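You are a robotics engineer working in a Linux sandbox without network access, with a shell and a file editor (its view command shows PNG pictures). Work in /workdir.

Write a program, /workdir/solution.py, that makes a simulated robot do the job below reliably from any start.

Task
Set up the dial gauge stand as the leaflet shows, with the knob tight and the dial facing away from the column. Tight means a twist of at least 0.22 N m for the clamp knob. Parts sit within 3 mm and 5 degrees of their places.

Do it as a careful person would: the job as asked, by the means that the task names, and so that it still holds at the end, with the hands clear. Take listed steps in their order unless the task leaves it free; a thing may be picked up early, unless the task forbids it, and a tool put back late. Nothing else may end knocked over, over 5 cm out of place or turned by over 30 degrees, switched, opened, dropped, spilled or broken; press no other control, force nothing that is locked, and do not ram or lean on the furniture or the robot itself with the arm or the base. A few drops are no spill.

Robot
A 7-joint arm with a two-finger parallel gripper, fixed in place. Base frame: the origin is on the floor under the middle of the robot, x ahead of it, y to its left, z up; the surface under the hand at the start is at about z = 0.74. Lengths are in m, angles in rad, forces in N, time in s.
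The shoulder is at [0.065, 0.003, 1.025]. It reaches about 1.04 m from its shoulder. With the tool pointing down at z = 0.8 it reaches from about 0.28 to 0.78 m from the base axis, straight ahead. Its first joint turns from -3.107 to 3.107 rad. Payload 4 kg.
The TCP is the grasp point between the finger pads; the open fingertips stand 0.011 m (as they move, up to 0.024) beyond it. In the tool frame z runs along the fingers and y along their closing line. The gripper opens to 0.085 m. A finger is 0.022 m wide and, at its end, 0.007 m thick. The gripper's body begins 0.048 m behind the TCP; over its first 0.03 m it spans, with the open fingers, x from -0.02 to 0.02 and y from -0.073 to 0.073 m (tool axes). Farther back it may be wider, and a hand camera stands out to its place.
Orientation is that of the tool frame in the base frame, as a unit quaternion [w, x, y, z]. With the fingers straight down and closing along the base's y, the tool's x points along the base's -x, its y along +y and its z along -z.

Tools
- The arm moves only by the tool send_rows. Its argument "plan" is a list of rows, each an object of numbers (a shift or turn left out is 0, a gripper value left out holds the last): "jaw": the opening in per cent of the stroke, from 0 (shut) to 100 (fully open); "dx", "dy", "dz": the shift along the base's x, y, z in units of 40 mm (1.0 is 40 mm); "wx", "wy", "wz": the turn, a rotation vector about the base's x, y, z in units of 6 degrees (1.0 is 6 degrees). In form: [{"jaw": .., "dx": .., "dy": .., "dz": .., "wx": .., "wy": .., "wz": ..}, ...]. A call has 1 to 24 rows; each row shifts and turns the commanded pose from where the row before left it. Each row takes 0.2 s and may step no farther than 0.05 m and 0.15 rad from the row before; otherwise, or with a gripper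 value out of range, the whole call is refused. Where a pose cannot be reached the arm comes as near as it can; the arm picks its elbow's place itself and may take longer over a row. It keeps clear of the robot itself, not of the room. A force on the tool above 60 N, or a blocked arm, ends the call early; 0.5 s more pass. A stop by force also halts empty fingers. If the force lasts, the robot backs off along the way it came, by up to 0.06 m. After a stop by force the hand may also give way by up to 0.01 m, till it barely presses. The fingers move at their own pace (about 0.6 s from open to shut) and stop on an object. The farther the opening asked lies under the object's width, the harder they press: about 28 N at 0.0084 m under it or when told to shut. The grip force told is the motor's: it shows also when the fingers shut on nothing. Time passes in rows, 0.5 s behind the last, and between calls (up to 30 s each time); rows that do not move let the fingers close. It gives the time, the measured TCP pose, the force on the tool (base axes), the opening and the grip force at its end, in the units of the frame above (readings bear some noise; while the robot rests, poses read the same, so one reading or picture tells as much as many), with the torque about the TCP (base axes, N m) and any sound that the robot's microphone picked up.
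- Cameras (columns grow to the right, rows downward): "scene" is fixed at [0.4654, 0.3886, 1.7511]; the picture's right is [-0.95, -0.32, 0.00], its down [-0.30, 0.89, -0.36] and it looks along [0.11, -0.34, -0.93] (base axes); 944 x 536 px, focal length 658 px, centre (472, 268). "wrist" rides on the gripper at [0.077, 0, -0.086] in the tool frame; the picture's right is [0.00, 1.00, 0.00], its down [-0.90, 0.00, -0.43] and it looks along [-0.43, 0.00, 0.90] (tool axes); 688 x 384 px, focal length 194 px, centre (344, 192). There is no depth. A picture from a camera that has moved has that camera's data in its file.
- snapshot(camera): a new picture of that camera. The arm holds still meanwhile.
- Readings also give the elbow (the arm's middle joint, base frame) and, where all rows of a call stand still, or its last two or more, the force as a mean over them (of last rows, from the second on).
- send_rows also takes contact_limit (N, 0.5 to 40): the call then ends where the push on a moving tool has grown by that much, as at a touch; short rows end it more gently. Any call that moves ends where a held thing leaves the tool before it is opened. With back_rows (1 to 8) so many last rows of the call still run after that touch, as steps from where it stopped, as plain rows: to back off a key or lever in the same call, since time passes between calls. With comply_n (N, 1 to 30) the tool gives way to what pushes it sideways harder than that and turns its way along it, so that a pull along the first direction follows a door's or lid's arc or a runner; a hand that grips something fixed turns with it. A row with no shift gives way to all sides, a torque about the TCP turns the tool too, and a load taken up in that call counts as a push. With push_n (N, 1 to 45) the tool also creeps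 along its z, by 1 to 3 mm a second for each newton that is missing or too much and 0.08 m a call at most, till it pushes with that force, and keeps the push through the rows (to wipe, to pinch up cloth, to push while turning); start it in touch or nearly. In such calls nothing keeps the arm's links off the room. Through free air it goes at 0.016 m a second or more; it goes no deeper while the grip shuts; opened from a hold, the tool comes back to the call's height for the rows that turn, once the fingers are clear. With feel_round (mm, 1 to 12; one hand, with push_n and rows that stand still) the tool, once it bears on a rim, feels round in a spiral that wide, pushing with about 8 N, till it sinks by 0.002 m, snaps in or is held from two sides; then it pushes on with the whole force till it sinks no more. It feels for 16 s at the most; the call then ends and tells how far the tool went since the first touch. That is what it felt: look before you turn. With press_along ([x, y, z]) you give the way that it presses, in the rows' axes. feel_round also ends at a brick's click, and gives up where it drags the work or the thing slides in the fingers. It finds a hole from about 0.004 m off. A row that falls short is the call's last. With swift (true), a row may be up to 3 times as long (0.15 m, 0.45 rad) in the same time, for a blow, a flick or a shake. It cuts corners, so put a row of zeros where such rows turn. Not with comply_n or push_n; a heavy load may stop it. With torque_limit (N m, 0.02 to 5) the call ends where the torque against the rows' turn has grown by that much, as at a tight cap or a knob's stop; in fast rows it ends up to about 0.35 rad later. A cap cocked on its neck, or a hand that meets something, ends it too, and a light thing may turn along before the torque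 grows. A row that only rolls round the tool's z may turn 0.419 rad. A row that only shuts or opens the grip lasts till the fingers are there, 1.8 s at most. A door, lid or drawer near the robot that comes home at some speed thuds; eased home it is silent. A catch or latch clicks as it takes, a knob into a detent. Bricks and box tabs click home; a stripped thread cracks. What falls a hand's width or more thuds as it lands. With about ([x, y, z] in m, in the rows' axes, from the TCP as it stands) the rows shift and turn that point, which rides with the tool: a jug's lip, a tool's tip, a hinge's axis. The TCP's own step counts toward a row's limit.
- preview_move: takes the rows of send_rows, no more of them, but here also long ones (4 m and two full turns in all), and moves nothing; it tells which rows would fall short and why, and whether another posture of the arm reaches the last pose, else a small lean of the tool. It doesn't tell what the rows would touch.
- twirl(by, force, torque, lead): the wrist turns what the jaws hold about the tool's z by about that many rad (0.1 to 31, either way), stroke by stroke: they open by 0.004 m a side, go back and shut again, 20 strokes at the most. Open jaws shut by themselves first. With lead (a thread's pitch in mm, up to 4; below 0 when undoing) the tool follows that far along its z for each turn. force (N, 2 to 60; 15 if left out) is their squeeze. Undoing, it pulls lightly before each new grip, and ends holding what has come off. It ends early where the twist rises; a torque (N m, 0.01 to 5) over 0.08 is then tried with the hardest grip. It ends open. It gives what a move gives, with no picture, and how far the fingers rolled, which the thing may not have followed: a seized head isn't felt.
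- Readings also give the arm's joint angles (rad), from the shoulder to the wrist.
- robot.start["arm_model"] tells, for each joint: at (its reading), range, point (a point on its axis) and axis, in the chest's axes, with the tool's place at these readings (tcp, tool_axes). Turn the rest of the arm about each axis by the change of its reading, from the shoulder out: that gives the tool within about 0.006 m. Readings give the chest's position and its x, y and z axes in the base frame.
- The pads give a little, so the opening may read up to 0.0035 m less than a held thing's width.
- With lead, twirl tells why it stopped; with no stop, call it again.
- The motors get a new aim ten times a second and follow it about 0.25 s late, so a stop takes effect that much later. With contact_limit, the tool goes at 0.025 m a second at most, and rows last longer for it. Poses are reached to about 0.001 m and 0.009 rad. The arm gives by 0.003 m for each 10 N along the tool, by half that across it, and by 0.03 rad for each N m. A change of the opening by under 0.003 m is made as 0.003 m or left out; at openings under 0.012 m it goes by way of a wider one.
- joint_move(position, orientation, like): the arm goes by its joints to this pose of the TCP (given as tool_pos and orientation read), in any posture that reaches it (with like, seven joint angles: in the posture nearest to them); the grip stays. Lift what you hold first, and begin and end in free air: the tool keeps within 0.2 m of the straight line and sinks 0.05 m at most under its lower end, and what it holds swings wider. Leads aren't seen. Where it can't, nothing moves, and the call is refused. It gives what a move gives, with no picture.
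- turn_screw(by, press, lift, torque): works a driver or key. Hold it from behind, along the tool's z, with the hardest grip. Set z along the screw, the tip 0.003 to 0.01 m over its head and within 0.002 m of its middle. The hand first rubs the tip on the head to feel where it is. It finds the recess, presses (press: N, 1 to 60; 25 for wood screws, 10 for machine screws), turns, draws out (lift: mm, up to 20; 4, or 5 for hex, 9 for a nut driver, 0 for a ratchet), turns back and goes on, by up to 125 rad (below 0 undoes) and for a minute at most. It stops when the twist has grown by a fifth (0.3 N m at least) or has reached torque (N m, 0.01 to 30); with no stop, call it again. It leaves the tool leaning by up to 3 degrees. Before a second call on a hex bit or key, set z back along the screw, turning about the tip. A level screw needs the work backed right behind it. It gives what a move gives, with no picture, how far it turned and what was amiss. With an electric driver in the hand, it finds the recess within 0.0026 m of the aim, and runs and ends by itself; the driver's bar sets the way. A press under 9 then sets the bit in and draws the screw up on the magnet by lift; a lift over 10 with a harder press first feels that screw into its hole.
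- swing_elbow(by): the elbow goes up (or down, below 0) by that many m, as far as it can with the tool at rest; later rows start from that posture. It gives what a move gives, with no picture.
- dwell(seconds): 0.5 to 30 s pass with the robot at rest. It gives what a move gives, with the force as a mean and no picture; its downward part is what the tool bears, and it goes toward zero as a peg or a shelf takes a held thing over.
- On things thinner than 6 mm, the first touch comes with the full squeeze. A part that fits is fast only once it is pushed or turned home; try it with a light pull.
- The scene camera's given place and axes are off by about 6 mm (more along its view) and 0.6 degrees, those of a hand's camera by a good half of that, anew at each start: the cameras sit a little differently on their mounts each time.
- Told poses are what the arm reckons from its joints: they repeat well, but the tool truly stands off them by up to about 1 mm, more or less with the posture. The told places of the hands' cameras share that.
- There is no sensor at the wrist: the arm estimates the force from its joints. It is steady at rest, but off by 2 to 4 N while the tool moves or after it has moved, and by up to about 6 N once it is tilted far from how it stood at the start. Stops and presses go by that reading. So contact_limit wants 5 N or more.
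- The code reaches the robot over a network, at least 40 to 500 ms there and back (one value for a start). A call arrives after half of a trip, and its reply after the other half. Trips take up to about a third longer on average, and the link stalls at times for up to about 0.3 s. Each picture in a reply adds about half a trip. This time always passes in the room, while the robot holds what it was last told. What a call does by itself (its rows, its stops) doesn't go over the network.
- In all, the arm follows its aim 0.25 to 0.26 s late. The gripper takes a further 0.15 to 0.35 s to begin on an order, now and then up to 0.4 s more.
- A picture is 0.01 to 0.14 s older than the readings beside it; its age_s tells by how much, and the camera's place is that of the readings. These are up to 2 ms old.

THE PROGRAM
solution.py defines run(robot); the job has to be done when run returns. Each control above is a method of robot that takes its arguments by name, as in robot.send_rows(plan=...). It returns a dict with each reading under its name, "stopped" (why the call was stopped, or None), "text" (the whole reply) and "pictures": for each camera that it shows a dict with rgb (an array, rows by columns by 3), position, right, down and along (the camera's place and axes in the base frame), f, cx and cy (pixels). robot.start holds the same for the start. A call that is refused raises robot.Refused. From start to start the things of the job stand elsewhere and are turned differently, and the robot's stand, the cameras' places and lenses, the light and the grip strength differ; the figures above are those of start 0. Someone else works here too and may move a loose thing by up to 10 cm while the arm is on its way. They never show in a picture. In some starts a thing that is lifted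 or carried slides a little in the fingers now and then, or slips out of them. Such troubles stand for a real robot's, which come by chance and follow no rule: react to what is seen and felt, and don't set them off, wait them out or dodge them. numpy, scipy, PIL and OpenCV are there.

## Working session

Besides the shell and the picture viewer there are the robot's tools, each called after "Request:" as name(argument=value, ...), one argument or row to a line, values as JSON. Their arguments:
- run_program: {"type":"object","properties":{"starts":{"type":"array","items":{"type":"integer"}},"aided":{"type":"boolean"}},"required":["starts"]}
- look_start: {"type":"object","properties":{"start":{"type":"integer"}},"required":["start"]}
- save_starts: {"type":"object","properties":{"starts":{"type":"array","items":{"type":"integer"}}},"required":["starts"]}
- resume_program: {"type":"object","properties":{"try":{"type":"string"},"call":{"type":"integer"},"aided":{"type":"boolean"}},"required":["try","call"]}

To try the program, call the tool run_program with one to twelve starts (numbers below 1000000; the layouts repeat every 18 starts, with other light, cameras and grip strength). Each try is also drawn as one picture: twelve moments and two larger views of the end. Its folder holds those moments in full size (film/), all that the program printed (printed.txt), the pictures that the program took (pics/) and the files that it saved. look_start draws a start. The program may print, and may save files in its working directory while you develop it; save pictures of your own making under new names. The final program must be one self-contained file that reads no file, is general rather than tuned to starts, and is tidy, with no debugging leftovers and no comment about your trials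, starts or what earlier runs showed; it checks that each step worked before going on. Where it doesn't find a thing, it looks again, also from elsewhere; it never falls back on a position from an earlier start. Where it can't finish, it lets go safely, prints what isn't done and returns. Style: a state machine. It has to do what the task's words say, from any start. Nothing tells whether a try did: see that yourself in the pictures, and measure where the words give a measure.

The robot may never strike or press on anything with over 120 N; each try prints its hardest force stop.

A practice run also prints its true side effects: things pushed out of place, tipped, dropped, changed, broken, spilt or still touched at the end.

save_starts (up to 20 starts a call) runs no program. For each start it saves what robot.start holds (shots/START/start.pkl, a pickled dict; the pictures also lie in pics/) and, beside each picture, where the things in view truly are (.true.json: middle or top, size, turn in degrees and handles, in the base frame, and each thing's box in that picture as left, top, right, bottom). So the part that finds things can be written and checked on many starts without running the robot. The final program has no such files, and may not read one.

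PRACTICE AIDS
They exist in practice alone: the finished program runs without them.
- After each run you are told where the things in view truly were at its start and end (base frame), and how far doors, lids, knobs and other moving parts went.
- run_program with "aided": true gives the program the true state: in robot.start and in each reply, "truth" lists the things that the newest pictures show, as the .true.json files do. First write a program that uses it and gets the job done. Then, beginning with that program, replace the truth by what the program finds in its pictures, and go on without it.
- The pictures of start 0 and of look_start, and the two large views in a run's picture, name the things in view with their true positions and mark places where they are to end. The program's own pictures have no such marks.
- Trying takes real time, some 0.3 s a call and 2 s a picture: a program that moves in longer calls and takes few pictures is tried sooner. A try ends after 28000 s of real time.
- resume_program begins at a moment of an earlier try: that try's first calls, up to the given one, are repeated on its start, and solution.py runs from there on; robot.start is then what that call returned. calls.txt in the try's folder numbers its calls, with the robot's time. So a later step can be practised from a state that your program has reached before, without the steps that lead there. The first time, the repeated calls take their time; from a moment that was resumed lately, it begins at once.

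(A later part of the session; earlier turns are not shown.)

```bash
cd /workdir && ls && wc -l src/* && cat src/a_geometry.py src/b_things.py
```

```text
build.py
col1.py
crop.py
dv.py
ed.py
exp.py
geo1.py
geo2.py
geo3.py
geo4.py
geo5.py
lg.sh
lib0.py
mont.py
ov.py
pics
rp.py
runs
shots
solution.py
src
src_v1
src_v2
start0
t_aim.py
t_det.py
t_fing.py
t_gran.py
t_hand.py
t_hand2.py
t_kin.py
t_plan.py
t_rec.py
t_slide.py
t_slip.py
t_sw.py
tr.py
tt.py
v
vis0.py
vis1.py
x1.npy
  190 src/a_geometry.py
  132 src/b_things.py
  340 src/c_vision.py
  108 src/d_arm.py
  208 src/e_plan.py
  472 src/f_job.py
   96 src/z_dev.py
 1546 total
"""Set up the dial gauge stand as its leaflet shows.

The hand camera finds every part by colour and shape and then fits a model of the part to the
edges in the picture. A state machine takes the parts in the leaflet's order: find, plan, pick,
carry, align, seat, check. Lengths are in m, angles in rad, forces in N.
"""
import itertools
from collections import Counter, namedtuple
from enum import Enum

import cv2
import numpy as np
from scipy.spatial.transform import Rotation

# ---------------------------------------------------------------------------- geometry

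X, Y, Z = np.eye(3)
FLAT = X + Y
TOOL_DOWN = np.diag([1.0, -1.0, -1.0])


def turn(vector):
    return cv2.Rodrigues(np.asarray(vector, float))[0]


def turn_vector(matrix):
    return Rotation.from_matrix(matrix).as_rotvec()


def wrap(angle):
    return (angle + np.pi) % (2 * np.pi) - np.pi


def norm(vectors):
    return np.linalg.norm(vectors, axis=-1)


def ramp(values, low, high):
    return np.clip((values - low) / (high - low), 0, 1)


def span(reach, step):
    """Values from -reach to reach."""
    return np.arange(-round(reach / step), round(reach / step) + 1) * step


def grid(*axes):
    return np.stack(np.meshgrid(*axes, indexing="ij"), -1).reshape(-1, len(axes))


class Pose:
    """A place p and an orientation R."""

    def __init__(self, p=(0, 0, 0), R=np.eye(3)):
        self.p, self.R = np.array(p, float), np.array(R, float)

    def __mul__(self, other):
        return Pose(self.p + self.R @ other.p, self.R @ other.R)

    def __call__(self, points):
        return np.asarray(points) @ self.R.T + self.p

    def local(self, points):
        return (np.asarray(points) - self.p) @ self.R

    def inverse(self):
        return Pose(-self.p @ self.R, self.R.T)

    def shifted(self, by):
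        return Pose(self.p + by, self.R)

    def turned(self, vector, about):
        spin = turn(vector)
        return Pose(about + spin @ (self.p - about), spin @ self.R)

    def nudged(self, step, frame):
        """Shifted by step[:3] and turned by step[3:], in the axes and about the origin of frame."""
        return self.turned(frame.R @ step[3:], frame.p).shifted(frame.R @ step[:3])


def tilt(pose, upright=1):
    return np.arccos(np.clip(upright * pose.R[2, 2], -1, 1))


def hand_axes(yaw, lean=0.0):
    """The tool pointing down with its camera toward yaw, then leant so that it points that way."""
    return turn(yaw * Z) @ turn(-lean * Y) @ TOOL_DOWN


def circle(centre, radius, step):
    """Points on a level circle and their tangents."""
    angles = np.linspace(0, 2 * np.pi, max(12, int(2 * np.pi * radius / step)), endpoint=False)
    out = np.c_[np.cos(angles), np.sin(angles), 0 * angles]
    return centre + radius * out, np.cross(Z, out)


def segment(a, b, step):
    """Points on a straight line and their tangents."""
    count = max(2, int(norm(b - a) / step))
    share = (np.arange(count)[:, None] + 0.5) / count
    return a + share * (b - a), np.tile((b - a) / norm(b - a), (count, 1))


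class Solid:
    """A box, or a cylinder about its z, with a tone that names its colour."""

    def __init__(self, pose, half, is_round, tone=None):
        self.pose, self.half, self.is_round, self.tone = pose, np.array(half), is_round, tone

    def placed(self, pose):
        return Solid(pose * self.pose, self.half, self.is_round, self.tone)

    def distance(self, points):
        local = np.abs(self.pose.local(points))
        if self.is_round:
            over = np.stack([norm(local[..., :2]), local[..., 2]], -1) - self.half[1:]
        else:
            over = local - self.half
        return norm(np.maximum(over, 0)) + np.minimum(over.max(-1), 0)

    def hides(self, eye, points, grown=-3e-4):
        """Which of the points lie in or behind the solid, as seen from eye."""
        start, half = self.pose.local(eye), self.half + grown
        way = self.pose.local(points) - start + 1e-12
        a, b = (-half - start) / way, (half - start) / way
        enter, leave = np.minimum(a, b).max(-1), np.maximum(a, b).min(-1)
        if self.is_round:
            square = (way[..., :2] ** 2).sum(-1)
            middle = -way[..., :2] @ start[:2] / square
            reach = np.sqrt(np.maximum(middle ** 2 - (start[:2] @ start[:2] - half[0] ** 2) / square, 0))
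            enter, leave = np.maximum(enter, middle - reach), np.minimum(leave, middle + reach)
        return (enter < leave) & (enter < 1) & (leave > 0)

    def edges(self, eye, step):
        """The solid's edges and, for a cylinder, the two flanks that eye sees as its outline."""
        radius, height = self.half[0], self.half[2] * Z
        if self.is_round:
            start = self.pose.local(eye)
            spread = np.arccos(min(1, radius / (norm(start[:2]) + 1e-9)))
            flanks = [turn((np.arctan2(start[1], start[0]) + side * spread) * Z) @ X * radius
                      for side in (-1, 1)]
            curves = [circle(-height, radius, step), circle(height, radius, step)]
            curves += [segment(flank - height, flank + height, step) for flank in flanks]
        else:
            curves = [segment(np.roll([-1, u, v], k) * self.half, np.roll([1, u, v], k) * self.half, step)
                      for k in range(3) for u in (-1, 1) for v in (-1, 1)]
        return [(self.pose(points), tangents @ self.pose.R.T) for points, tangents in curves]

    def skin(self, step):
        """Points all over the surface."""
        axes = [np.linspace(-h, h, int(2 * h / step) + 2) for h in self.half]
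        if self.is_round:
            rims = [circle(z * Z, self.half[0], step)[0] for z in axes[2]]
            return self.pose(np.vstack(rims + [np.outer(axes[2][[0, -1]], Z)]))
        points = grid(*axes)
        return self.pose(points[(np.abs(points) > self.half - 1e-9).any(1)])


def block(xs, ys, zs, tone=None):
    ends = np.sort([xs, ys, zs], axis=1) / 1000
    return Solid(Pose(ends.mean(1)), (ends[:, 1] - ends[:, 0]) / 2, False, tone)


def post(radius, zs, tone=None, x=0):
    return Solid(Pose(np.array([x, 0, np.mean(zs)]) / 1000),
                 np.array([radius, radius, (zs[1] - zs[0]) / 2]) / 1000, True, tone)


def rod(radius, xs, z, tone=None):
    return Solid(Pose(np.array([np.mean(xs), 0, z]) / 1000, turn(np.pi / 2 * Y)),
                 np.array([radius, radius, (xs[1] - xs[0]) / 2]) / 1000, True, tone)


def link(half_width, a, b):
    """A finger's link between the joints a and b, which are given as (y, z)."""
    a, b = np.r_[0, a] / 1000, np.r_[0, b] / 1000
    return Solid(Pose((a + b) / 2, turn(np.arctan2((b - a)[2], (b - a)[1]) * X)),
                 [half_width / 1000, norm(b - a) / 2 + 0.006, 0.0065], False)


def clearance(points, solids):
    """For each set of points (the last axis but one), the least distance to the solids."""
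    least = np.full(points.shape[:-2], 1.0)
    low, high = points.reshape(-1, 3).min(0), points.reshape(-1, 3).max(0)
    for solid in solids:
        if norm(solid.pose.p - np.clip(solid.pose.p, low, high)) < norm(solid.half) + 0.04:
            least = np.minimum(least, solid.distance(points).min(-1))
    return least


# ---------------------------------------------------------------------------- the things

class Thing:
    """A model: solids, and circles (x, z, radius, tone) on their faces, both given in mm.

    The origin lies under the thing as it rests the right way up. period is the turn about the
    vertical after which it looks the same, 0 for a round thing.
    """

    def __init__(self, name, solids, circles=(), period=0.0):
        self.name, self.solids, self.period = name, solids, period
        self.circles = [(np.array([x, 0, z]) / 1000, r / 1000, tone) for x, z, r, tone in circles]
        self.skin = np.vstack([solid.skin(0.008) for solid in solids])
        self.middle = solids[0].pose.p
        self.restings = [Pose()]

    def placed(self, pose):
        return [solid.placed(pose) for solid in self.solids]

    def add(self, other, pose):
        self.solids += other.placed(pose)
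        self.skin = np.vstack([self.skin, pose(other.skin)])
        if pose.R[2, 2] > 0.9:
            self.circles += [(pose(centre), radius, tone) for centre, radius, tone in other.circles]

    def shows_yaw(self, pose):
        return bool(self.period) or abs(pose.R[2, 2]) < 0.9

    def edges(self, eye, step):
        """The points on edges that the thing itself does not hide from eye, and their tangents."""
        curves = [curve for solid in self.solids for curve in solid.edges(eye, step)]
        curves += [circle(centre, radius, step) for centre, radius, _ in self.circles]
        points, tangents = (np.vstack(each) for each in zip(*curves))
        seen = ~np.any([solid.hides(eye, points) for solid in self.solids], 0)
        return points[seen], tangents[seen]


class Part(Thing):
    """A thing to be fitted. Figures are in mm and degrees.

    seat is its place (x, z) on its host, and entry how far above that it first engages. The fingers
    take it by its width at one of the holds (x, z), with their tips one of the depths beyond that.
    tumbles are the turns into the other ways it can lie, and a reversible part fits either way up.
    """

    def __init__(self, name, solids, circles=(), period=0.0, *, host, seat, entry, width, holds, depths,
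                 tumbles, reversible=False, axes=np.eye(3)):
        super().__init__(name, solids, circles, period)
        self.host, self.seat = host, Pose(np.array([seat[0], 0, seat[1]]) / 1000, axes)
        self.entry, self.width, self.depths = entry / 1000, width / 1000, np.array(depths) / 1000
        self.holds = [np.array([x, 0, z]) / 1000 for x, z in holds]
        self.aliases = [Pose()] + [Pose().turned(np.pi * X, self.middle)] * reversible
        self.restings += [self.tumbled(tumble) for tumble in tumbles]
        slants = [(angle * axis) for angle in (-65, -42, -20, 20, 42, 65) for axis in (X, Y)]
        self.leanings = [self.tumbled(slant) for slant in (slants if period else np.outer((20, 42, 68, 115, 145), Y))]

    def tumbled(self, degrees):
        pose = Pose().turned(np.radians(degrees), self.middle)
        return pose.shifted(-pose(self.skin)[:, 2].min() * Z)

    def lies_flat(self, pose):
        """Whether the pose is one of the ways in which it rests on a level top, or as on its seat."""
        ups = [(resting * alias).R[2] for resting in self.restings + [self.seat] for alias in self.aliases]
        return min(norm(pose.R[2] - up) if self.period else abs(tilt(pose) - np.arccos(up[2])) for up in ups) < 0.04


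FULL = 2 * np.pi
STUB_X, COLUMN_X, PIN_X = -32, 28, 54

BASE = Thing("granite base", [
    block((-69.7, 69.7), (-75, 75), (3, 39.6), "granite"), post(5, (39.6, 47.2), "steel", STUB_X),
    post(10, (39.6, 112.2), "steel", COLUMN_X), post(4, (112.2, 120.3), "steel", COLUMN_X),
    post(4, (39.6, 107.2), "steel", PIN_X)], period=FULL)
REST = Thing("gauge rest", [block((-50, 50), (-22, 22), (0, 54), "white")], period=np.pi)
LEAFLET = Thing("leaflet", [Solid(Pose([0.0491, 0, 0.1322], turn(0.349 * Y)), [0.001, 0.21, 0.141],
                                  False, "paper")], period=FULL)
ANVIL = Part("grooved anvil", [post(22, (0, 13.1), "steel")], [(0, 0, 5.3, "hole")],
             host=BASE, seat=(STUB_X, 40), entry=8, width=44, holds=[(0, 7)], depths=(4.5, 3, 1.5, 0, -1.5),
             tumbles=[90 * Y, 180 * Y])
CYLINDER = Part("setting cylinder", [post(12.5, (0, 19.6), "steel")],
                host=BASE, seat=(STUB_X, 54), entry=0, width=25, holds=[(0, 10), (0, 14)], depths=(6.5, 4, 2, 0),
                tumbles=[90 * Y], reversible=True)
SLEEVE = Part("height sleeve", [post(16, (0, 51.8), "steel")], [(0, z, 10.4, "hole") for z in (0, 51.8)],
              host=BASE, seat=(COLUMN_X, 40), entry=73, width=32, holds=[(0, 36), (0, 26)], depths=(12, 8, 4),
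              tumbles=[90 * Y], reversible=True)
BRACKET = Part("gauge bracket", [block((-76, 38), (-18, 18), (0, 21.6), "blue")],
               [(x, z, r, "hole") for x, r in ((0, 10.3), (26, 4.2), (-60, 7.1)) for z in (0, 21.6)], FULL,
               host=BASE, seat=(COLUMN_X, 92), entry=21, width=36, holds=[(x, 11) for x in (-8, -20, 8, -35, -50)],
               depths=(7.5, 5, 2.5), tumbles=[90 * X], reversible=True)
KNOB = Part("clamp knob", [post(17.3, (9, 21.8), "black"), post(11.5, (0, 9), "black")],
            host=BASE, seat=(COLUMN_X, 114), entry=7, width=36, holds=[(0, 15.5)], depths=(9, 6, 3),
            tumbles=[57 * Y, 90 * Y, 180 * Y])
BUSH = Part("flanged bush", [post(11, (20, 27.8), "brass"), post(7, (0, 20), "brass")], [(0, 27.8, 4.5, "hole")],
            host=BRACKET, seat=(-60, 2), entry=20, width=22, holds=[(0, 24)], depths=(2, 0.5, -1),
            tumbles=[78.7 * Y, 180 * Y])
GAUGE = Part("dial gauge", [
    post(27.6, (0, 19.7), "white"), rod(4, (20, 55.5), 9.5, "rod"), rod(1.5, (55.5, 80), 9.5, "rod"),
    rod(4, (-37, -20), 9.5, "rod"), rod(6, (20, 32), 9.5, "rod")], [(0, 19.7, 25.4, "white")], FULL,
    host=BRACKET, seat=(-50.5, 62), entry=48, width=55.4, holds=[(0, 10)], depths=(7, 5, 3, 1),
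    tumbles=[180 * X], axes=np.array([-Z, -Y, -X]).T)
PARTS = [ANVIL, CYLINDER, SLEEVE, BRACKET, KNOB, BUSH, GAUGE]


def fingertip(opening):
    """How far the fingertips stand beyond the TCP: they swing forward as they shut."""
    return 0.011 + np.sqrt(0.05715 ** 2 - (opening / 2 - 0.005) ** 2) - 0.0431


def gripper(opening):
    """The fingers, their links and the palm as solids in the tool frame."""
    gap, tip = 500 * opening, 1000 * fingertip(opening)
    solids = [block((-19, 19), (-24, 24), (-80, -49))]
    for side in (-1, 1):
        inner, outer = np.array([side * (gap + 7.5), tip - 44.5]), np.array([side * (gap + 25.5), tip - 51])
        crank = np.array([side * 62, -87 + 1.7 * (tip - 11)])
        solids += [block((-11.2, 11.2), (side * gap, side * (gap + 7.5)), (tip - 38, tip)),
                   block((-8, 8), (side * (gap + 7), side * (gap + 13)), (tip - 38, tip - 12)),
                   link(19.5, inner, [side * 13, -77.5]), link(8, inner, outer), link(14, outer, crank)]
    return solids


CAMERA_ON_TOOL = np.array([0.077, 0, -0.086])
HAND_BODY = [post(43, (-200, -80)), post(50, (-360, -200)), block((62, 105), (-17, 17), (-123, -77)),
             block((0, 99), (-48, 48), (-166, -127)), block((-61, -30), (-26, 26), (-136, -80))]
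HAND_BODY_SKIN = np.vstack([solid.skin(0.02) for solid in HAND_BODY])


def hand_skin(opening):
    """Points all over the hand, in the tool frame."""
    return np.vstack([solid.skin(0.012) for solid in gripper(opening)] + [HAND_BODY_SKIN])
```

```bash
cd /workdir && cat src/e_plan.py
```

```text
# ---------------------------------------------------------------------------- planning

GAP = 0.012                 # how much wider than a part the fingers open
MARGIN = 0.02               # clearance on the way from place to place
TALLEST = 0.05              # on that way, everything stays above parts that have not been seen
GRIPS = [[hand_axes(*way) for way in np.radians(grid(np.arange(0, 360, step), np.arange(-180, 180, 7.5)))]
         for step in (15, 180)]                     # the tool's axes in the frame of a round part, and of a bar
Plan = namedtuple("Plan", "cost pose grip goal")    # the part's pose, the tool in its frame, where it goes


def line(a, b):
    return [a.shifted(share * (b.p - a.p)) for share in np.linspace(0, 1, 2 + int(norm(b.p - a.p) / 0.012))]


class Bench:
    """What is known of the bench, its level and the place of each thing, and the ways over it."""

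    def __init__(self, arm):
        self.arm, self.level, self.places = arm, 0.74, {}

    def solids(self, *without):
        return [solid for thing, pose in self.places.items() if thing not in without for solid in thing.placed(pose)]

    def seat(self, part):
        return (self.places[part.host] if part.host in self.seated() else self.seat(part.host)) * part.seat

    def seated(self):
        """The base and the parts that sit in their places on it."""
        things = [BASE] if BASE in self.places else []
        for part in PARTS:
            if part.host in things and part in self.places:
                off = (self.places[part.host] * part.seat).inverse() * self.places[part]
                if norm(off.p) < 0.0027 and (norm(turn_vector(off.R)) if part.period else tilt(off)) < 0.07:
                    things.append(part)
        return things

    def in_guide(self, part, pose):
        """Whether the part at this pose is on its stub, column or bush, though perhaps not home."""
        off = pose(part.holds[0]) - self.seat(part)(part.holds[0])
        return norm(off[:2]) < 0.004 and -0.004 < off[2] < part.entry - 0.002 and part.entry > 0

    def stand(self):
        """One model of the base with the parts on it."""
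        stand = Thing("stand", list(BASE.solids), period=FULL)
        for part in self.seated()[1:]:
            stand.add(part, self.places[BASE].inverse() * self.places[part])
        return stand

    def move_stand(self, pose):
        for part in self.seated()[1:]:
            self.places[part] = pose * self.places[BASE].inverse() * self.places[part]
        self.places[BASE] = pose

    def room(self, poses, skin, part=None, floor=0.0):
        """The least clearance of the skin at these poses, from the bench and from all but the part."""
        points = np.array([pose(skin) for pose in poses])
        room = min(clearance(points, self.solids(part, LEAFLET)).min(), points[..., 2].min() - self.level - floor)
        if LEAFLET in self.places:
            room = min(room, clearance(points, LEAFLET.placed(self.places[LEAFLET])).min() - 0.012)
        return room

    def is_free(self, tool, skin, part=None):
        return self.arm.strain(tool) < np.inf and self.room([tool], skin, part, TALLEST) > MARGIN

    def route(self, goal, skin, part):
        """Two poses between which the arm can swing, with straight ways from here and to goal, or None."""
        def ways_out(pose):
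            inward = -pose.p * FLAT / norm(pose.p[:2])
            least = min(self.room([pose], skin, part) - 0.002, 0.006)
            for up, back in itertools.product((0, 0.02, 0.035, 0.05, 0.07, 0.1, 0.14, 0.2), (0, 0.04, 0.12)):
                out = pose.shifted(up * Z + back * inward)
                if self.is_free(out, skin, part) and self.room(line(pose, out), skin, part) > least:
                    yield up + 1.5 * back, out

        start = self.arm.aim
        exits = list(ways_out(start))
        if self.room([start], skin, part, TALLEST) > MARGIN:
            exits.append((0, start))
        pairs = itertools.product(exits, list(ways_out(goal)))
        for (length, out), (_, into) in sorted(pairs, key=lambda pair: 1.2 * pair[0][0] + pair[1][0]):
            joints = self.arm.joints_for(out) if length else np.array(self.arm.reading["joint angles"])
            if self.room(self.arm.swing_path(joints, into), skin, part, TALLEST) > 0.8 * MARGIN:
                return out, into
        return None

    def hover(self, part, pose, grip):
        """The tool drawn back from its grip till the fingertips are clear of the part."""
        points = grip.local(part.skin)
        nearest = points[np.abs(points[:, 0]) < 0.02, 2].min()
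        return self.arm.eased(pose * grip * Pose((nearest - 0.012 - fingertip(part.width + GAP)) * Z))

    def effort(self, tool):
        return self.arm.strain(tool) + tilt(tool, -1)

    def finger_room(self, part, pose, grip):
        """The clearance of the hand as it comes in round the part and shuts."""
        tool, hover = pose * grip, self.hover(part, pose, grip)
        skin = hand_skin(part.width + GAP)
        if self.arm.strain(hover) == np.inf or clearance(tool(skin), part.placed(pose)) < 0.002:
            return 0.0
        return min(self.room([tool], hand_skin(part.width), part), self.room(line(tool, hover), skin, part))

    def plan(self, part, pose, goals):
        """The best way to take the part at pose to one of the goals, or None.

        goals tells for a grip where the part may go, as pairs of an added cost and a pose.
        """
        def grip_at(axes, hold, depth):
            return Pose(hold - (fingertip(part.width) - depth) * axes[:, 2], axes)

        others, picks = self.solids(part), []
        for start, axes in itertools.product([pose * alias for alias in part.aliases], GRIPS[part is BRACKET]):
            slant = abs(start.R[2] @ axes[:, 1])
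            if start.R[2] @ axes[:, 2] < -0.45 and slant < 0.6:
                picks += [(self.effort(start * grip_at(axes, hold, part.depths[0])) + 0.15 * rank + 2 * slant,
                           start, axes, hold) for rank, hold in enumerate(part.holds)]
        best = Plan(np.inf, None, None, None)
        for cost, start, axes, hold in sorted(picks, key=lambda pick: pick[0]):
            if cost >= best.cost:
                break
            eye = (start * grip_at(axes, hold, 0))(CAMERA_ON_TOOL)
            cost += 3 * any(solid.hides(eye, start(hold)) for solid in others)
            for rank, depth in enumerate(part.depths):
                grip = grip_at(axes, hold, depth)
                drops = sorted(((cost + 0.1 * rank + extra + self.effort(goal * grip), goal)
                                for extra, goal in goals(grip)), key=lambda drop: drop[0])
                drops = [drop for drop in drops if drop[0] < best.cost]
                room = self.finger_room(part, start, grip) if drops else 0
                if room > 0.0018:
                    tight = 0.3 * ramp(-room, -0.0024, -0.0018)
                    best = next((Plan(total + tight, start, grip, goal) for total, goal in drops
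                                 if total + tight < best.cost and self.finger_room(part, goal, grip) > 0.0015), best)
        return best if best.grip else None

    def plan_fitting(self, part, pose):
        """The best way to take the part from pose straight to its seat, or None.

        A gauge that does not lie face up may go in turned aside, to be turned right with a new grip.
        """
        seat = self.seat(part)
        most_tilt = {GAUGE: 1.6, KNOB: 0.01}.get(part, 0.8)
        falls = (0, 0.004, 0.008) if part is BUSH else (0,)
        asides = span(2, 0.25) if part is GAUGE and tilt(pose) > 1 else [0]

        def goals(grip):
            tool = seat * grip
            if tilt(tool, -1) > most_tilt:
                return []
            if part.period:
                return [(abs(tool.R[2, 1]) + 3 * abs(aside) + 3 * bool(aside), seat.turned(aside * Z, seat(part.middle)))
                        for aside in asides]
            facing = np.arctan2(-grip.R[0, 1], grip.R[1, 1]) + np.pi
            return [(0.5 * abs(yaw) + 100 * fall, seat * Pose(fall * Z, turn((yaw - facing) * Z)))
                    for yaw in (0, -0.5, 0.5, -1, 1, -1.6, 1.6) for fall in falls]

        return self.plan(part, pose, goals) if part.lies_flat(pose) else None

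    def free_spot(self, part, pose, views):
        """A bare spot of the bench within easy reach, near the part."""
        spots = grid(np.arange(0.4, 0.72, 0.02), np.arange(-0.4, 0.5, 0.02), [self.level])
        patch = spots[:, None] + np.vstack([circle(0, radius, 0.03)[0] for radius in (0.03, 0.07)])
        seen = sum(view.sample(np.dstack([view.tones["bench"] * view.free, view.free]), view.pixels(patch)).sum(1)
                   for view in views)
        room = np.min([solid.distance(spots + 0.01 * Z) for solid in self.solids(part)], 0)
        merit = (np.minimum(room, 0.12) - 0.1 * norm(spots - pose.p) - 0.3 * np.abs(norm(spots[:, :2]) - 0.56)
                 + 0.1 * np.minimum(seen[:, 0] / (seen[:, 1] + 1), 0.85))
        return spots[merit.argmax()]

    def plan_parking(self, part, pose, spot):
        """The best way to set the part down at the spot so that it is nearer to being fitted, or None."""
        goals = []
        for resting, yaw in itertools.product(part.restings, np.arange(0, FULL, np.pi / 6)):
            goal = Pose(spot, turn(yaw * Z)) * resting
            goal = goal.shifted((spot - goal(part.middle)) * FLAT)
            if tilt(goal) > tilt(pose) + 0.8 or self.room([goal.shifted(0.012 * Z)], part.skin, part) < 0.01:
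                continue
            if part.shows_yaw(goal) or not yaw:
                onward = self.plan_fitting(part, goal)
            if onward or tilt(goal) < tilt(pose) - 0.3 or norm((spot - pose.p)[:2]) > 0.05:
                cost = onward.cost if onward else 15 + 3 * tilt(goal)
                goals += [(cost + 100 * fall, goal.shifted(fall * Z)) for fall in (0, 0.005)]
        return self.plan(part, pose, lambda grip: goals)

    def plan_push(self, part, pose):
        """A pose of the shut fingers beside the part and a stroke that pushes it into the open, or None."""
        skin, points, others = hand_skin(0), pose(part.skin), self.solids(part)
        middle, best = pose(part.middle), (np.inf, None)
        least = min(clearance(points + 0.003 * Z, others) - 0.004, 0.002)
        for bearing, length in grid(np.arange(0, FULL, np.pi / 12), (0.04, 0.08)):
            way = turn(bearing * Z) @ X
            if clearance(np.vstack([points + 0.003 * Z + share * length * way for share in (0.3, 0.6, 1)]),
                         others) < least:
                continue
            there = points + length * way
            hemmed = np.max([ramp(-solid.distance(there), -0.04, 0) for solid in others], 0).mean()
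            behind = points[np.abs((points - middle) @ np.cross(Z, way)) < 0.012] - middle
            tip = middle + ((behind @ way).min() - 0.022) * way
            for yaw, lean in grid(bearing + np.arange(4) * np.pi / 2, span(0.9, 0.45)):
                axes = hand_axes(yaw, lean)
                tool = Pose(tip - fingertip(0) * axes[:, 2], axes)
                tool = tool.shifted((points[:, 2].min() + 0.004 - tool(skin)[:, 2].min()) * Z)
                stroke = (length + 0.012) * way
                cost = (10 * hemmed + 10 * abs(norm(there.mean(0)[:2]) - 0.56)
                        + self.effort(tool) + self.effort(tool.shifted(stroke)))
                if (cost < best[0] and clearance(tool(skin), part.placed(pose)) > 0.003
                        and self.room(line(tool, tool.shifted(stroke)), skin, part) > 0.002):
                    best = cost, (tool, stroke)
        return best[1]
```

```bash
cd /workdir && cat src/f_job.py
```

```text
# ---------------------------------------------------------------------------- the job

State = Enum("State", "SURVEY CALIBRATE CHOOSE SEARCH INSPECT APPROACH GRASP CARRY PARK ALIGN SEAT TIGHTEN "
                      "RELEASE CHECK RECOVER FINISH GIVE_UP END")
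MOST_VISITS = {State.SURVEY: 3, State.SEARCH: 5, State.RECOVER: 8}      # for each part; 14 for other states
NEAR_LOOKS = [(0.47, 0.62, 0.3), (0.47, 0, 0.3), (0.47, -0.55, 0.3), (0.6, 0, 0.7)]     # distance, bearing, lean
FAR_LOOKS = [(0.70, -0.36, 0.3), (0.68, 0.03, 0.3), (0.70, 0.42, 0.3)]
SIDES = [(1.5, 0), (-1.5, 0), (0, 0.1), (0.7, 0.6), (-0.7, 0.6), (0, 0.6), (0, 1)]      # yaw, lean
WORK_AREA = np.array([0.65, 0.05, 0]), 0.6                                              # middle, radius
LOOSE = [BUSH, REST, BRACKET, GAUGE, KNOB, SLEEVE, ANVIL, CYLINDER]                     # the plainest last
BUSH_IN_REST = 0.042
WIDE_OPEN = 0.085
TWIST = 0.35                # N m, half as much again as a tight knob needs
THREAD_PITCH = 1.25         # mm


class Setback(Exception):
    """A step did not work; resume is the state to go on from, once the hand is empty."""

    def __init__(self, text, resume=State.INSPECT):
        super().__init__(text)
        self.resume = resume


class Job:
    """The state machine. Each state is the method of its name and returns the next state."""

    def __init__(self, robot):
        self.arm = Arm(robot)
        self.bench = Bench(self.arm)
        self.places = self.bench.places
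        self.views = []             # the latest views of the whole bench
        self.part = None            # the part whose turn it is
        self.spot = None            # where to look for it
        self.plan = None            # how it is taken, and where to
        self.offset = None          # that goal in the frame of its seat, None for a goal on the bench
        self.held = None            # its pose in the tool frame, while the fingers hold it
        self.outline = None         # its edges as they looked when it was taken
        self.tight = False
        self.setback = None         # the last setback
        self.resume = None          # the state to go on from when a part has been put back

    def run(self):
        state, visits = State.SURVEY, Counter()
        while state is not State.END:
            visits[state, self.part] += 1
            if visits[state, self.part] > MOST_VISITS.get(state, 14):
                state = State.GIVE_UP
            note("STATE", state.name, self.part and self.part.name)
            try:
                state = getattr(self, state.name.lower())()
            except (Setback, self.arm.robot.Refused) as trouble:
                note("SETBACK", trouble)
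                self.setback = trouble if isinstance(trouble, Setback) else Setback(str(trouble), State.SURVEY)
                state = State.END if state is State.GIVE_UP else State.RECOVER

    # -- moving

    def travel(self, goal):
        """Go to goal, clear of everything known; tell whether there is a way."""
        arm, skin = self.arm, hand_skin(self.arm.opening)
        if self.held:
            skin = np.vstack([skin, self.held(self.part.skin)])
        route = self.bench.route(goal, skin, self.part if self.held else None)
        if not route:
            return False
        out, into = route
        if ((norm(out.p - arm.aim.p) > 0.005 and not arm.move(out)) or not arm.swing(into)
                or (norm(goal.p - into.p) > 0.005 and not arm.move(goal, contact_limit=10))):
            raise Setback("the arm was stopped on its way")
        return True

    def holds_part(self):
        return abs(self.arm.opening - self.part.width) < 0.005 and self.arm.reading["finger_force"] > 5

    def check_hold(self):
        if not self.holds_part():
            raise Setback("it is not in the fingers")

    def goal(self):
        return self.bench.seat(self.part) * self.offset if self.offset else self.plan.goal

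    # -- looking

    def look_from(self, poses):
        skin = hand_skin(self.arm.opening)
        return [self.arm.look() for pose in poses if self.bench.is_free(pose, skin) and self.travel(pose)]

    def look_around(self, looks):
        return self.look_from(Pose(turn(bearing * Z) @ [distance, 0, self.bench.level + 0.23], hand_axes(bearing, lean))
                              for distance, bearing, lean in looks)

    def look_at(self, point, sides, count):
        """Views of the point, from the first of the sides that leave room for the hand."""
        poses, skin = [], hand_skin(self.arm.opening)
        for yaw, lean in sides:
            axes = hand_axes(np.arctan2(point[1], point[0]) + yaw, lean)
            tools = [Pose(point - distance * axes[:, 2], axes) for distance in (0.1, 0.13, 0.17, 0.22)]
            poses += [tool for tool in tools if self.bench.is_free(tool, skin)][:1]
        return self.look_from(poses[:count])

    def on_seat(self, part, views):
        """How well the views show the part on or near its seat, and its pose there."""
        seat = self.goal() if part is GAUGE and self.offset else self.bench.seat(part)
        others, frame = self.bench.solids(part), Pose(seat(part.holds[0]))
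        shifts, heights = span(0 if part.entry else 0.012, 0.001), np.arange(0, min(part.entry, 0.025) + 1e-6, 0.001)
        yaw = {GAUGE: 0.6, BRACKET: 0.1}.get(part, 0)
        views = closest_views(views, seat.p, 2)
        pose = best_match(views, part, seat, grid(shifts, shifts, heights, [0], [0], span(yaw, 0.04)), frame, others)
        spread = [0, 0, 0.002, 0, 0.02 * (part is BRACKET), 0.1 * yaw] if part.entry else [0.002, 0.002, 0, 0, 0, 0]
        pose, share = fit(views, part, pose, spread, frame, others, reaches=(3, 2, 1.5, 1.5))
        note("on seat", part.name, share, (pose.p - seat.p) * 1000, np.degrees(turn_vector(pose.R @ seat.R.T)))
        return share, pose

    def find(self, thing, views, centre, radius, least):
        """Look for the thing around centre and enter its place; tell whether it was found.

        The part whose turn it is may have fallen, so it is sought in every way and on every top.
        """
        bench, fallen = self.bench, thing is self.part
        tops = [(bench.solids(thing), bench.level, "bench", centre, radius)]
        for host in (BASE, REST):
            if fallen and host in self.places and norm((self.places[host].p - centre)[:2]) < radius + 0.1:
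                top, *others = host.placed(self.places[host])
                tops.append((others + bench.solids(thing, host), top.pose.p[2] + top.half[2], top.tone,
                             top.pose.p, norm(top.half[:2])))
        ways = list(itertools.product(thing.restings if fallen else thing.restings[:1], tops))
        if thing is BUSH:
            ways.append((Pose(), (bench.solids(BUSH, REST), bench.level + BUSH_IN_REST, "white", centre, radius)))
        sightings = [Pattern(thing, resting).search(views, *top) for resting, top in ways]
        if fallen:
            sightings.append(self.on_seat(thing, views))
        merit, pose = max(sightings, key=lambda sighting: sighting[0])
        note("find", thing.name, merit, pose, [each[0] for each in sightings])
        if merit > least:
            draw("find", closest_views(views, pose.p, 1)[0], [(thing, pose)])
            self.places[thing] = pose
        return merit > least

    def find_others(self, views, centre, radius):
        """Enter the places of the other things around centre that are new or have moved."""
        for thing in LOOSE:
            pose = self.places.get(thing)
            if thing is self.part or (thing in self.bench.seated() and thing is not CYLINDER):
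                continue
            if not pose:
                near_bush = thing is REST and BUSH in self.places
                self.find(thing, views, *((self.places[BUSH].p, 0.05) if near_bush else (centre, radius)), 0.25)
            elif norm((pose.p - centre)[:2]) < radius:
                seen, share = follow(views, thing, pose, self.bench.solids(thing))
                if share > 0.55:
                    self.places[thing] = seen
                else:
                    self.find(thing, views, centre, radius, 0.55)

    def follow_stand(self, view):
        """Keep up with the base, which stands loose, and with the bracket, which has some play on it."""
        bench, old = self.bench, self.places[BASE]
        others = bench.solids(self.part, *bench.seated())
        others += self.part.placed(view.tool * self.held if self.held else self.places[self.part])
        new, share = fit([view], bench.stand(), old, [0.002, 0.002, 0, 0, 0, 0.02], blockers=others)
        note("stand", share, (new.p - old.p) * 1000, np.degrees(turn_vector(new.R @ old.R.T)[2]))
        if share < 0.3:
            raise Setback("the base is not where it was", State.SURVEY)
        step = np.r_[new.p - old.p, turn_vector(new.R @ old.R.T)]
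        pushed = norm(step[:3]) > 0.002 and share > 0.5 and tilt(view.tool, -1) < 0.9
        bench.move_stand(old.nudged(step * (1 if pushed else 0.4), Pose(old.p)))
        if self.tight and self.part is BUSH:
            seat = bench.seat(BRACKET)
            self.places[BRACKET], share = fit([view], BRACKET, seat, [0, 0.0003, 0, 0, 0, 0.01], Pose(seat.p, seat.R),
                                              others + bench.solids(BRACKET, BUSH), reaches=(3, 2, 1.5))
            note("bracket", share, (self.places[BRACKET].p - seat.p) * 1000, np.degrees(turn_vector(self.places[BRACKET].R @ seat.R.T)[2]))

    def follow_held(self, view):
        """Keep up with the held part, which may slide, tip or roll between the pads."""
        part, pose = self.part, view.tool * self.held
        hold = min(part.holds, key=lambda each: norm(self.held(each)))
        closing, axis = view.tool.R[:, 1], pose.R[:, 2]
        axes = np.array([np.cross(closing, axis), closing, axis]).T
        tip, roll = 0.2 * bool(part.period), 0.3 * (part is GAUGE)
        shifts, seen = span(0.009, 0.001), pose
        for steps in (grid(shifts, [0], shifts, [0], span(tip, 0.05), [0]),
                      grid([0], [0], [0], [0], span(tip / 2, 0.02), span(roll, 0.015))):
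            seen = best_match([view], self.outline, seen, steps, Pose(seen(hold), axes))
        frame = Pose(seen(hold), axes)
        seen, share = fit([view], self.outline, seen, [0.002, 0.0005, 0.002, 0, 0.15 * tip, 0.1 * roll], frame,
                          reaches=(3, 2, 1.5, 1.5))
        _, unmoved = fit([view], self.outline, pose, [0.0005, 0.0005, 0.0005, 0, 0, 0], frame, reaches=(1.5,))
        slide = norm(seen(part.skin) - pose(part.skin)).max()
        note("held", share, unmoved, slide * 1000, (seen(hold) - pose(hold)) * 1000, np.degrees(turn_vector(seen.R @ pose.R.T)))
        if slide > 0.0015 and share > max(0.45, unmoved + (0.03 if roll else 0.1)):
            self.held = view.tool.inverse() * seen
        elif unmoved < 0.3:
            raise Setback("it has shifted in the fingers")

    # -- the states

    def survey(self):
        """Look over the whole bench and find the base."""
        bench = self.bench
        self.arm.grip(WIDE_OPEN)
        self.views = self.look_around(NEAR_LOOKS)
        merit, base = Pattern(bench.stand(), Pose()).search(self.views, [], bench.level, "bench", *WORK_AREA)
        note("base", merit, base)
        if merit > 0.2:
            bench.move_stand(base)
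            self.note_leaflet()
        self.views += self.look_around(FAR_LOOKS) if BASE in self.places else []
        if merit <= 0.2:
            raise Setback("the base is not in sight", State.SURVEY)
        return State.CALIBRATE

    def note_leaflet(self):
        leaflet = find_leaflet(self.views, self.bench.level, self.places[BASE].p)
        if leaflet:
            self.places[LEAFLET] = leaflet

    def calibrate(self):
        """Learn how the camera sits on its mount from the base, seen from several sides; find the parts."""
        bench, stand = self.bench, self.bench.stand()
        middle = self.places[BASE]((stand.skin[:, 2].max() - 0.04) * Z)
        axes = [hand_axes(*way) for way in ((1.5, 0.5), (1.5, 0), (0, 0), (0, 0.5), (-1.5, 0), (-1.5, 0.5))]
        views = self.look_from(Pose(middle - 0.09 * each[:, 2], each) for each in axes)
        self.views += views
        base, _ = fit(self.views, stand, self.places[BASE], [0.01, 0.01, 0.01, 0, 0, 0.05],
                      reaches=(12, 10, 8, 6, 4, 3), mount_spread=[0.004] * 3 + [0.008] * 3)
        turns = [fit(views or self.views, stand, base * Pose(R=turn(quarter * np.pi / 2 * Z)),
                     [0.001, 0.001, 0, 0, 0, 0.01], reaches=(3, 2)) for quarter in range(4)]
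        base, share = fit(self.views, stand, max(turns, key=lambda entry: entry[1])[0],
                          [0.003, 0.003, 0.003, 0, 0, 0.02], mount_spread=[0.002] * 3 + [0.006] * 3)
        note("calibrated", share, base, self.arm.mount * 1000, [each[1] for each in turns])
        if share < 0.3:
            raise Setback("the base does not look as it should", State.SURVEY)
        bench.move_stand(base)
        bench.level = base.p[2]
        self.note_leaflet()
        if self.part and not self.find(self.part, self.views, *WORK_AREA, 0.25):
            self.places.pop(self.part, None)
        self.find_others(self.views, *WORK_AREA)
        return State.CHOOSE

    def left_to_do(self):
        return [part for part in PARTS if part not in self.bench.seated() or (part is KNOB and not self.tight)]

    def choose(self):
        """Take the next part in the leaflet's order."""
        if not self.left_to_do():
            return State.FINISH
        self.part = self.left_to_do()[0]
        return State.APPROACH if self.part in self.places else State.SEARCH

    def search(self):
        """Look for the part all over the bench."""
        self.arm.grip(WIDE_OPEN)
        self.views = self.look_around(NEAR_LOOKS + FAR_LOOKS)
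        if not self.find(self.part, self.views, *WORK_AREA, 0.25):
            raise Setback("it is not in sight", State.SURVEY)
        self.find_others(self.views, *WORK_AREA)
        self.spot = self.places[self.part](self.part.middle)
        return State.INSPECT

    def inspect(self):
        """Look closely at the spot where the part ought to be."""
        self.arm.grip(WIDE_OPEN)
        views, spot = self.look_at(self.spot, SIDES, 2), self.spot
        self.places.pop(self.part, None)
        if not views or not self.find(self.part, views, spot, 0.17, 0.42):
            return State.SEARCH
        self.find_others(views, spot, 0.12)
        self.spot = self.places[self.part](self.part.middle)
        return State.INSPECT if norm((self.spot - spot)[:2]) > 0.05 else State.CHOOSE

    def approach(self):
        """Plan the grip, go before it and make sure that the part still lies there."""
        bench, part, pose = self.bench, self.part, self.places[self.part]
        self.spot = pose(part.middle)
        fitting = bench.plan_fitting(part, pose)
        self.plan = fitting or bench.plan_parking(part, pose, self.views)
        if not self.plan:
            raise Setback("there is no way to take it")
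        self.offset = fitting and bench.seat(part).inverse() * fitting.goal
        pose = self.places[part] = self.plan.pose
        note("plan", "fit" if fitting else "park", self.plan.cost, pose * self.plan.grip, self.plan.goal * self.plan.grip)
        self.arm.grip(part.width + GAP)
        if not self.travel(bench.hover(part, pose, self.plan.grip)):
            raise Setback("there is no clear way to it")
        view = self.arm.look()
        seen, share = follow([view], part, pose, bench.solids(part))
        moved = norm(seen(part.skin) - pose(part.skin)).max()
        draw("hover", view, [(part, seen)])
        note("hover", share, moved * 1000, (seen.p - pose.p) * 1000, np.degrees(turn_vector(seen.R @ pose.R.T)[2]))
        if share < 0.42:
            return State.INSPECT
        self.places[part] = seen
        return State.GRASP if moved < 0.005 else State.APPROACH

    def grasp(self):
        """Take the part, see how it sits in the fingers and lift it."""
        arm, part, pose = self.arm, self.part, self.places[self.part]
        hover = self.bench.hover(part, pose, self.plan.grip)
        arm.move(hover)
        if not arm.move(pose * self.plan.grip, step=0.003, contact_limit=8):
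            arm.move(hover, step=0.008)
            raise Setback("the fingers met something")
        arm.grip(0)
        self.held = self.plan.grip.inverse()
        self.check_hold()
        view, others = arm.look(), self.bench.solids(part)
        pose, share = fit([view], part, pose, [0.002, 0.002, 0, 0, 0, 0.05 * part.shows_yaw(pose)], blockers=others)
        draw("grasp", view, [(part, pose)])
        note("grasped", share, arm.opening, ((arm.tool.inverse() * pose).p - self.held.p) * 1000, np.degrees(turn_vector(pose.R @ (arm.tool * self.held).R.T)))
        self.places[part], self.held = pose, arm.tool.inverse() * pose
        self.outline = Outline(view, part, pose, others)
        if self.offset and self.bench.in_guide(part, pose):
            if part.period:
                arm.move(arm.aim.turned(turn_vector(self.goal().R @ pose.R.T) * Z, pose(part.holds[0])), step=0.002)
            return State.SEAT
        arm.shift(0.025 * Z, step=0.008)
        self.check_hold()
        return State.CARRY

    def carry(self):
        above = self.part.entry + 0.016 if self.offset else 0.02
        if not self.travel(self.arm.eased(self.goal().shifted(above * Z) * self.held.inverse())):
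            raise Setback("there is no clear way with it")
        self.check_hold()
        return State.ALIGN if self.offset else State.PARK

    def park(self):
        """Set the part down."""
        self.arm.shift(-0.028 * Z, step=0.0012, contact_limit=6)
        self.places[self.part] = self.goal()
        return State.RELEASE

    def align(self):
        """Bring the part straight above its seat."""
        arm, part = self.arm, self.part
        for _ in range(3):
            view = arm.look()
            self.follow_held(view)
            self.follow_stand(view)
            draw("align", view, [(part, view.tool * self.held), (self.bench.stand(), self.places[BASE])])
            now, goal = arm.aim * self.held, self.goal()
            note("align", (now.p - goal.p) * 1000, np.degrees(turn_vector(now.R @ goal.R.T)))
            spin = turn_vector(goal.R @ now.R.T) if part.period else np.cross(now.R[:, 2], Z)
            tool = arm.aim.turned(spin, now.p).shifted(goal.p + (part.entry + 0.007) * Z - now.p)
            far = norm((tool.p - arm.aim.p)[:2]) > 0.002
            arm.move(tool, step=0.003, contact_limit=8)
            self.check_hold()
            if not far:
                break
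        return State.SEAT

    def seat(self):
        """Lower the part till it is home: lightly, then firmly, then feeling round for its guide."""
        arm, part = self.arm, self.part
        home = self.goal().p[2] + (part.entry - 0.0005) * (part is KNOB)

        def left():
            return (arm.tool * self.held).p[2] - home

        def lower(to, **options):
            arm.move(arm.tool.shifted((to - left()) * Z), **options)

        beyond = 0.004 if self.offset.p[2] < 0.001 else 0
        arm.shift(-(left() + beyond) * Z, step=0.0012, contact_limit=7)
        for feel in (0, 3, 6):
            self.check_hold()
            note("seating", left() * 1000, arm.force, arm.reading["moment"])
            if left() < (0.005 if feel or not part.entry else 0.002):
                break
            if part is GAUGE and (feel or left() > part.entry - 0.005):
                break                       # a push from the side would turn it in the fingers
            if feel and part.entry:
                arm.do("send_rows", plan=[{"dz": 0}] * 6, push_n=12, feel_round=feel, press_along=[0, 0, -1])
                arm.aim = arm.tool
            lower(-1.5 * beyond, step=0.001, contact_limit=16)
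        self.check_hold()
        note("seated", left() * 1000, arm.force)
        if left() > 0.006:
            raise Setback("it does not go home")
        self.places[part] = self.goal()
        return State.TIGHTEN if part is KNOB else State.RELEASE

    def tighten(self):
        """Screw the knob down till it resists the twist twice running, the second time at once."""
        arm, resisted = self.arm, False
        for _ in range(5):
            arm.do("twirl", by=18, force=20, torque=TWIST, lead=THREAD_PITCH)
            resists = "torque asked for" in (arm.reading["stopped"] or "")
            note("twirl", arm.reading["fingers rolled"], arm.reading["stopped"])
            self.tight = resisted and resists and arm.reading["fingers rolled"] < 1.5
            if self.tight or (arm.reading["stopped"] and not resists):
                break
            resisted = resists
        arm.aim = arm.tool
        return State.RELEASE

    def release(self):
        """Let go and draw the fingers back."""
        arm, part = self.arm, self.part
        arm.grip(part.width + GAP)
        pose, grip, self.held = arm.tool * self.held, self.held.inverse(), None
        self.spot = pose(part.middle)
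        arm.move(self.bench.hover(part, pose, grip), step=0.008)
        resume, self.resume = self.resume, None
        return resume or (State.CHECK if self.offset else State.APPROACH)

    def check(self):
        """See whether the part sits in its place."""
        part, view = self.part, self.arm.look()
        if part is not GAUGE:
            self.follow_stand(view)
        share, pose = self.on_seat(part, [view])
        draw("check", view, [(part, pose), (BASE, self.places[BASE])])
        self.places[part] = pose
        if share < 0.45 or part not in self.bench.seated():
            return State.INSPECT
        self.places[part] = self.bench.seat(part) if part.entry else pose
        return State.CHOOSE

    def recover(self):
        """After a setback: put a held part back where it came from, or note where it fell."""
        arm, part = self.arm, self.part
        arm.aim = arm.tool
        if self.held and self.holds_part():
            if self.bench.in_guide(part, self.plan.pose):
                return State.RELEASE
            low = (arm.tool * self.held).p[2] - self.bench.seat(part).p[2]
            arm.shift(np.clip(part.entry + 0.016 - low, 0.005, 0.09) * Z, step=0.004, contact_limit=15)
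            self.offset, self.resume = None, State.SURVEY
            self.plan = self.plan._replace(goal=self.plan.pose)
            return State.CARRY
        if self.held:
            self.spot = np.r_[(arm.tool * self.held)(part.middle)[:2], self.bench.level]
            self.places.pop(part, None)
            self.held = self.resume = None
            arm.grip(part.width + GAP)
            arm.shift(-0.02 * arm.tool.R[:, 2], step=0.008)
        return self.setback.resume if self.spot is not None and part else State.SURVEY

    def finish(self):
        """Draw the hand clear and make sure from there that the dial still faces the right way."""
        self.spot = self.places[GAUGE](GAUGE.middle)
        views = self.look_at(self.spot + 0.03 * Z, [(0, 0.8), (0, 0.6), (0, 0.3)], 1)
        if not views:
            raise Setback("there is no clear way back")
        share, self.places[GAUGE] = self.on_seat(GAUGE, views)
        draw("finish", views[-1], [(GAUGE, self.places[GAUGE]), (BASE, self.places[BASE])])
        if share < 0.35 or self.left_to_do():
            return State.INSPECT
        print("The stand is set up.")
        return State.END

    def give_up(self):
        """Say what is not done, set down what is held and draw the hand clear."""
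        arm = self.arm
        print(f"Not done: {', '.join(part.name for part in self.left_to_do()) or 'the last look'}."
              f" Last trouble: {self.setback or 'it was not found in place'}.")
        arm.aim = arm.tool
        if self.held and self.holds_part():
            arm.shift((self.bench.level - (arm.tool * self.held)(self.part.skin)[:, 2].min() - 0.005) * Z,
                      step=0.002, contact_limit=6)
            arm.grip(self.part.width + GAP)
            arm.shift(-0.04 * arm.tool.R[:, 2], step=0.008)
        self.held = None
        self.look_around(NEAR_LOOKS[1:2])
        return State.END


def run(robot):
    Job(robot).run()
```

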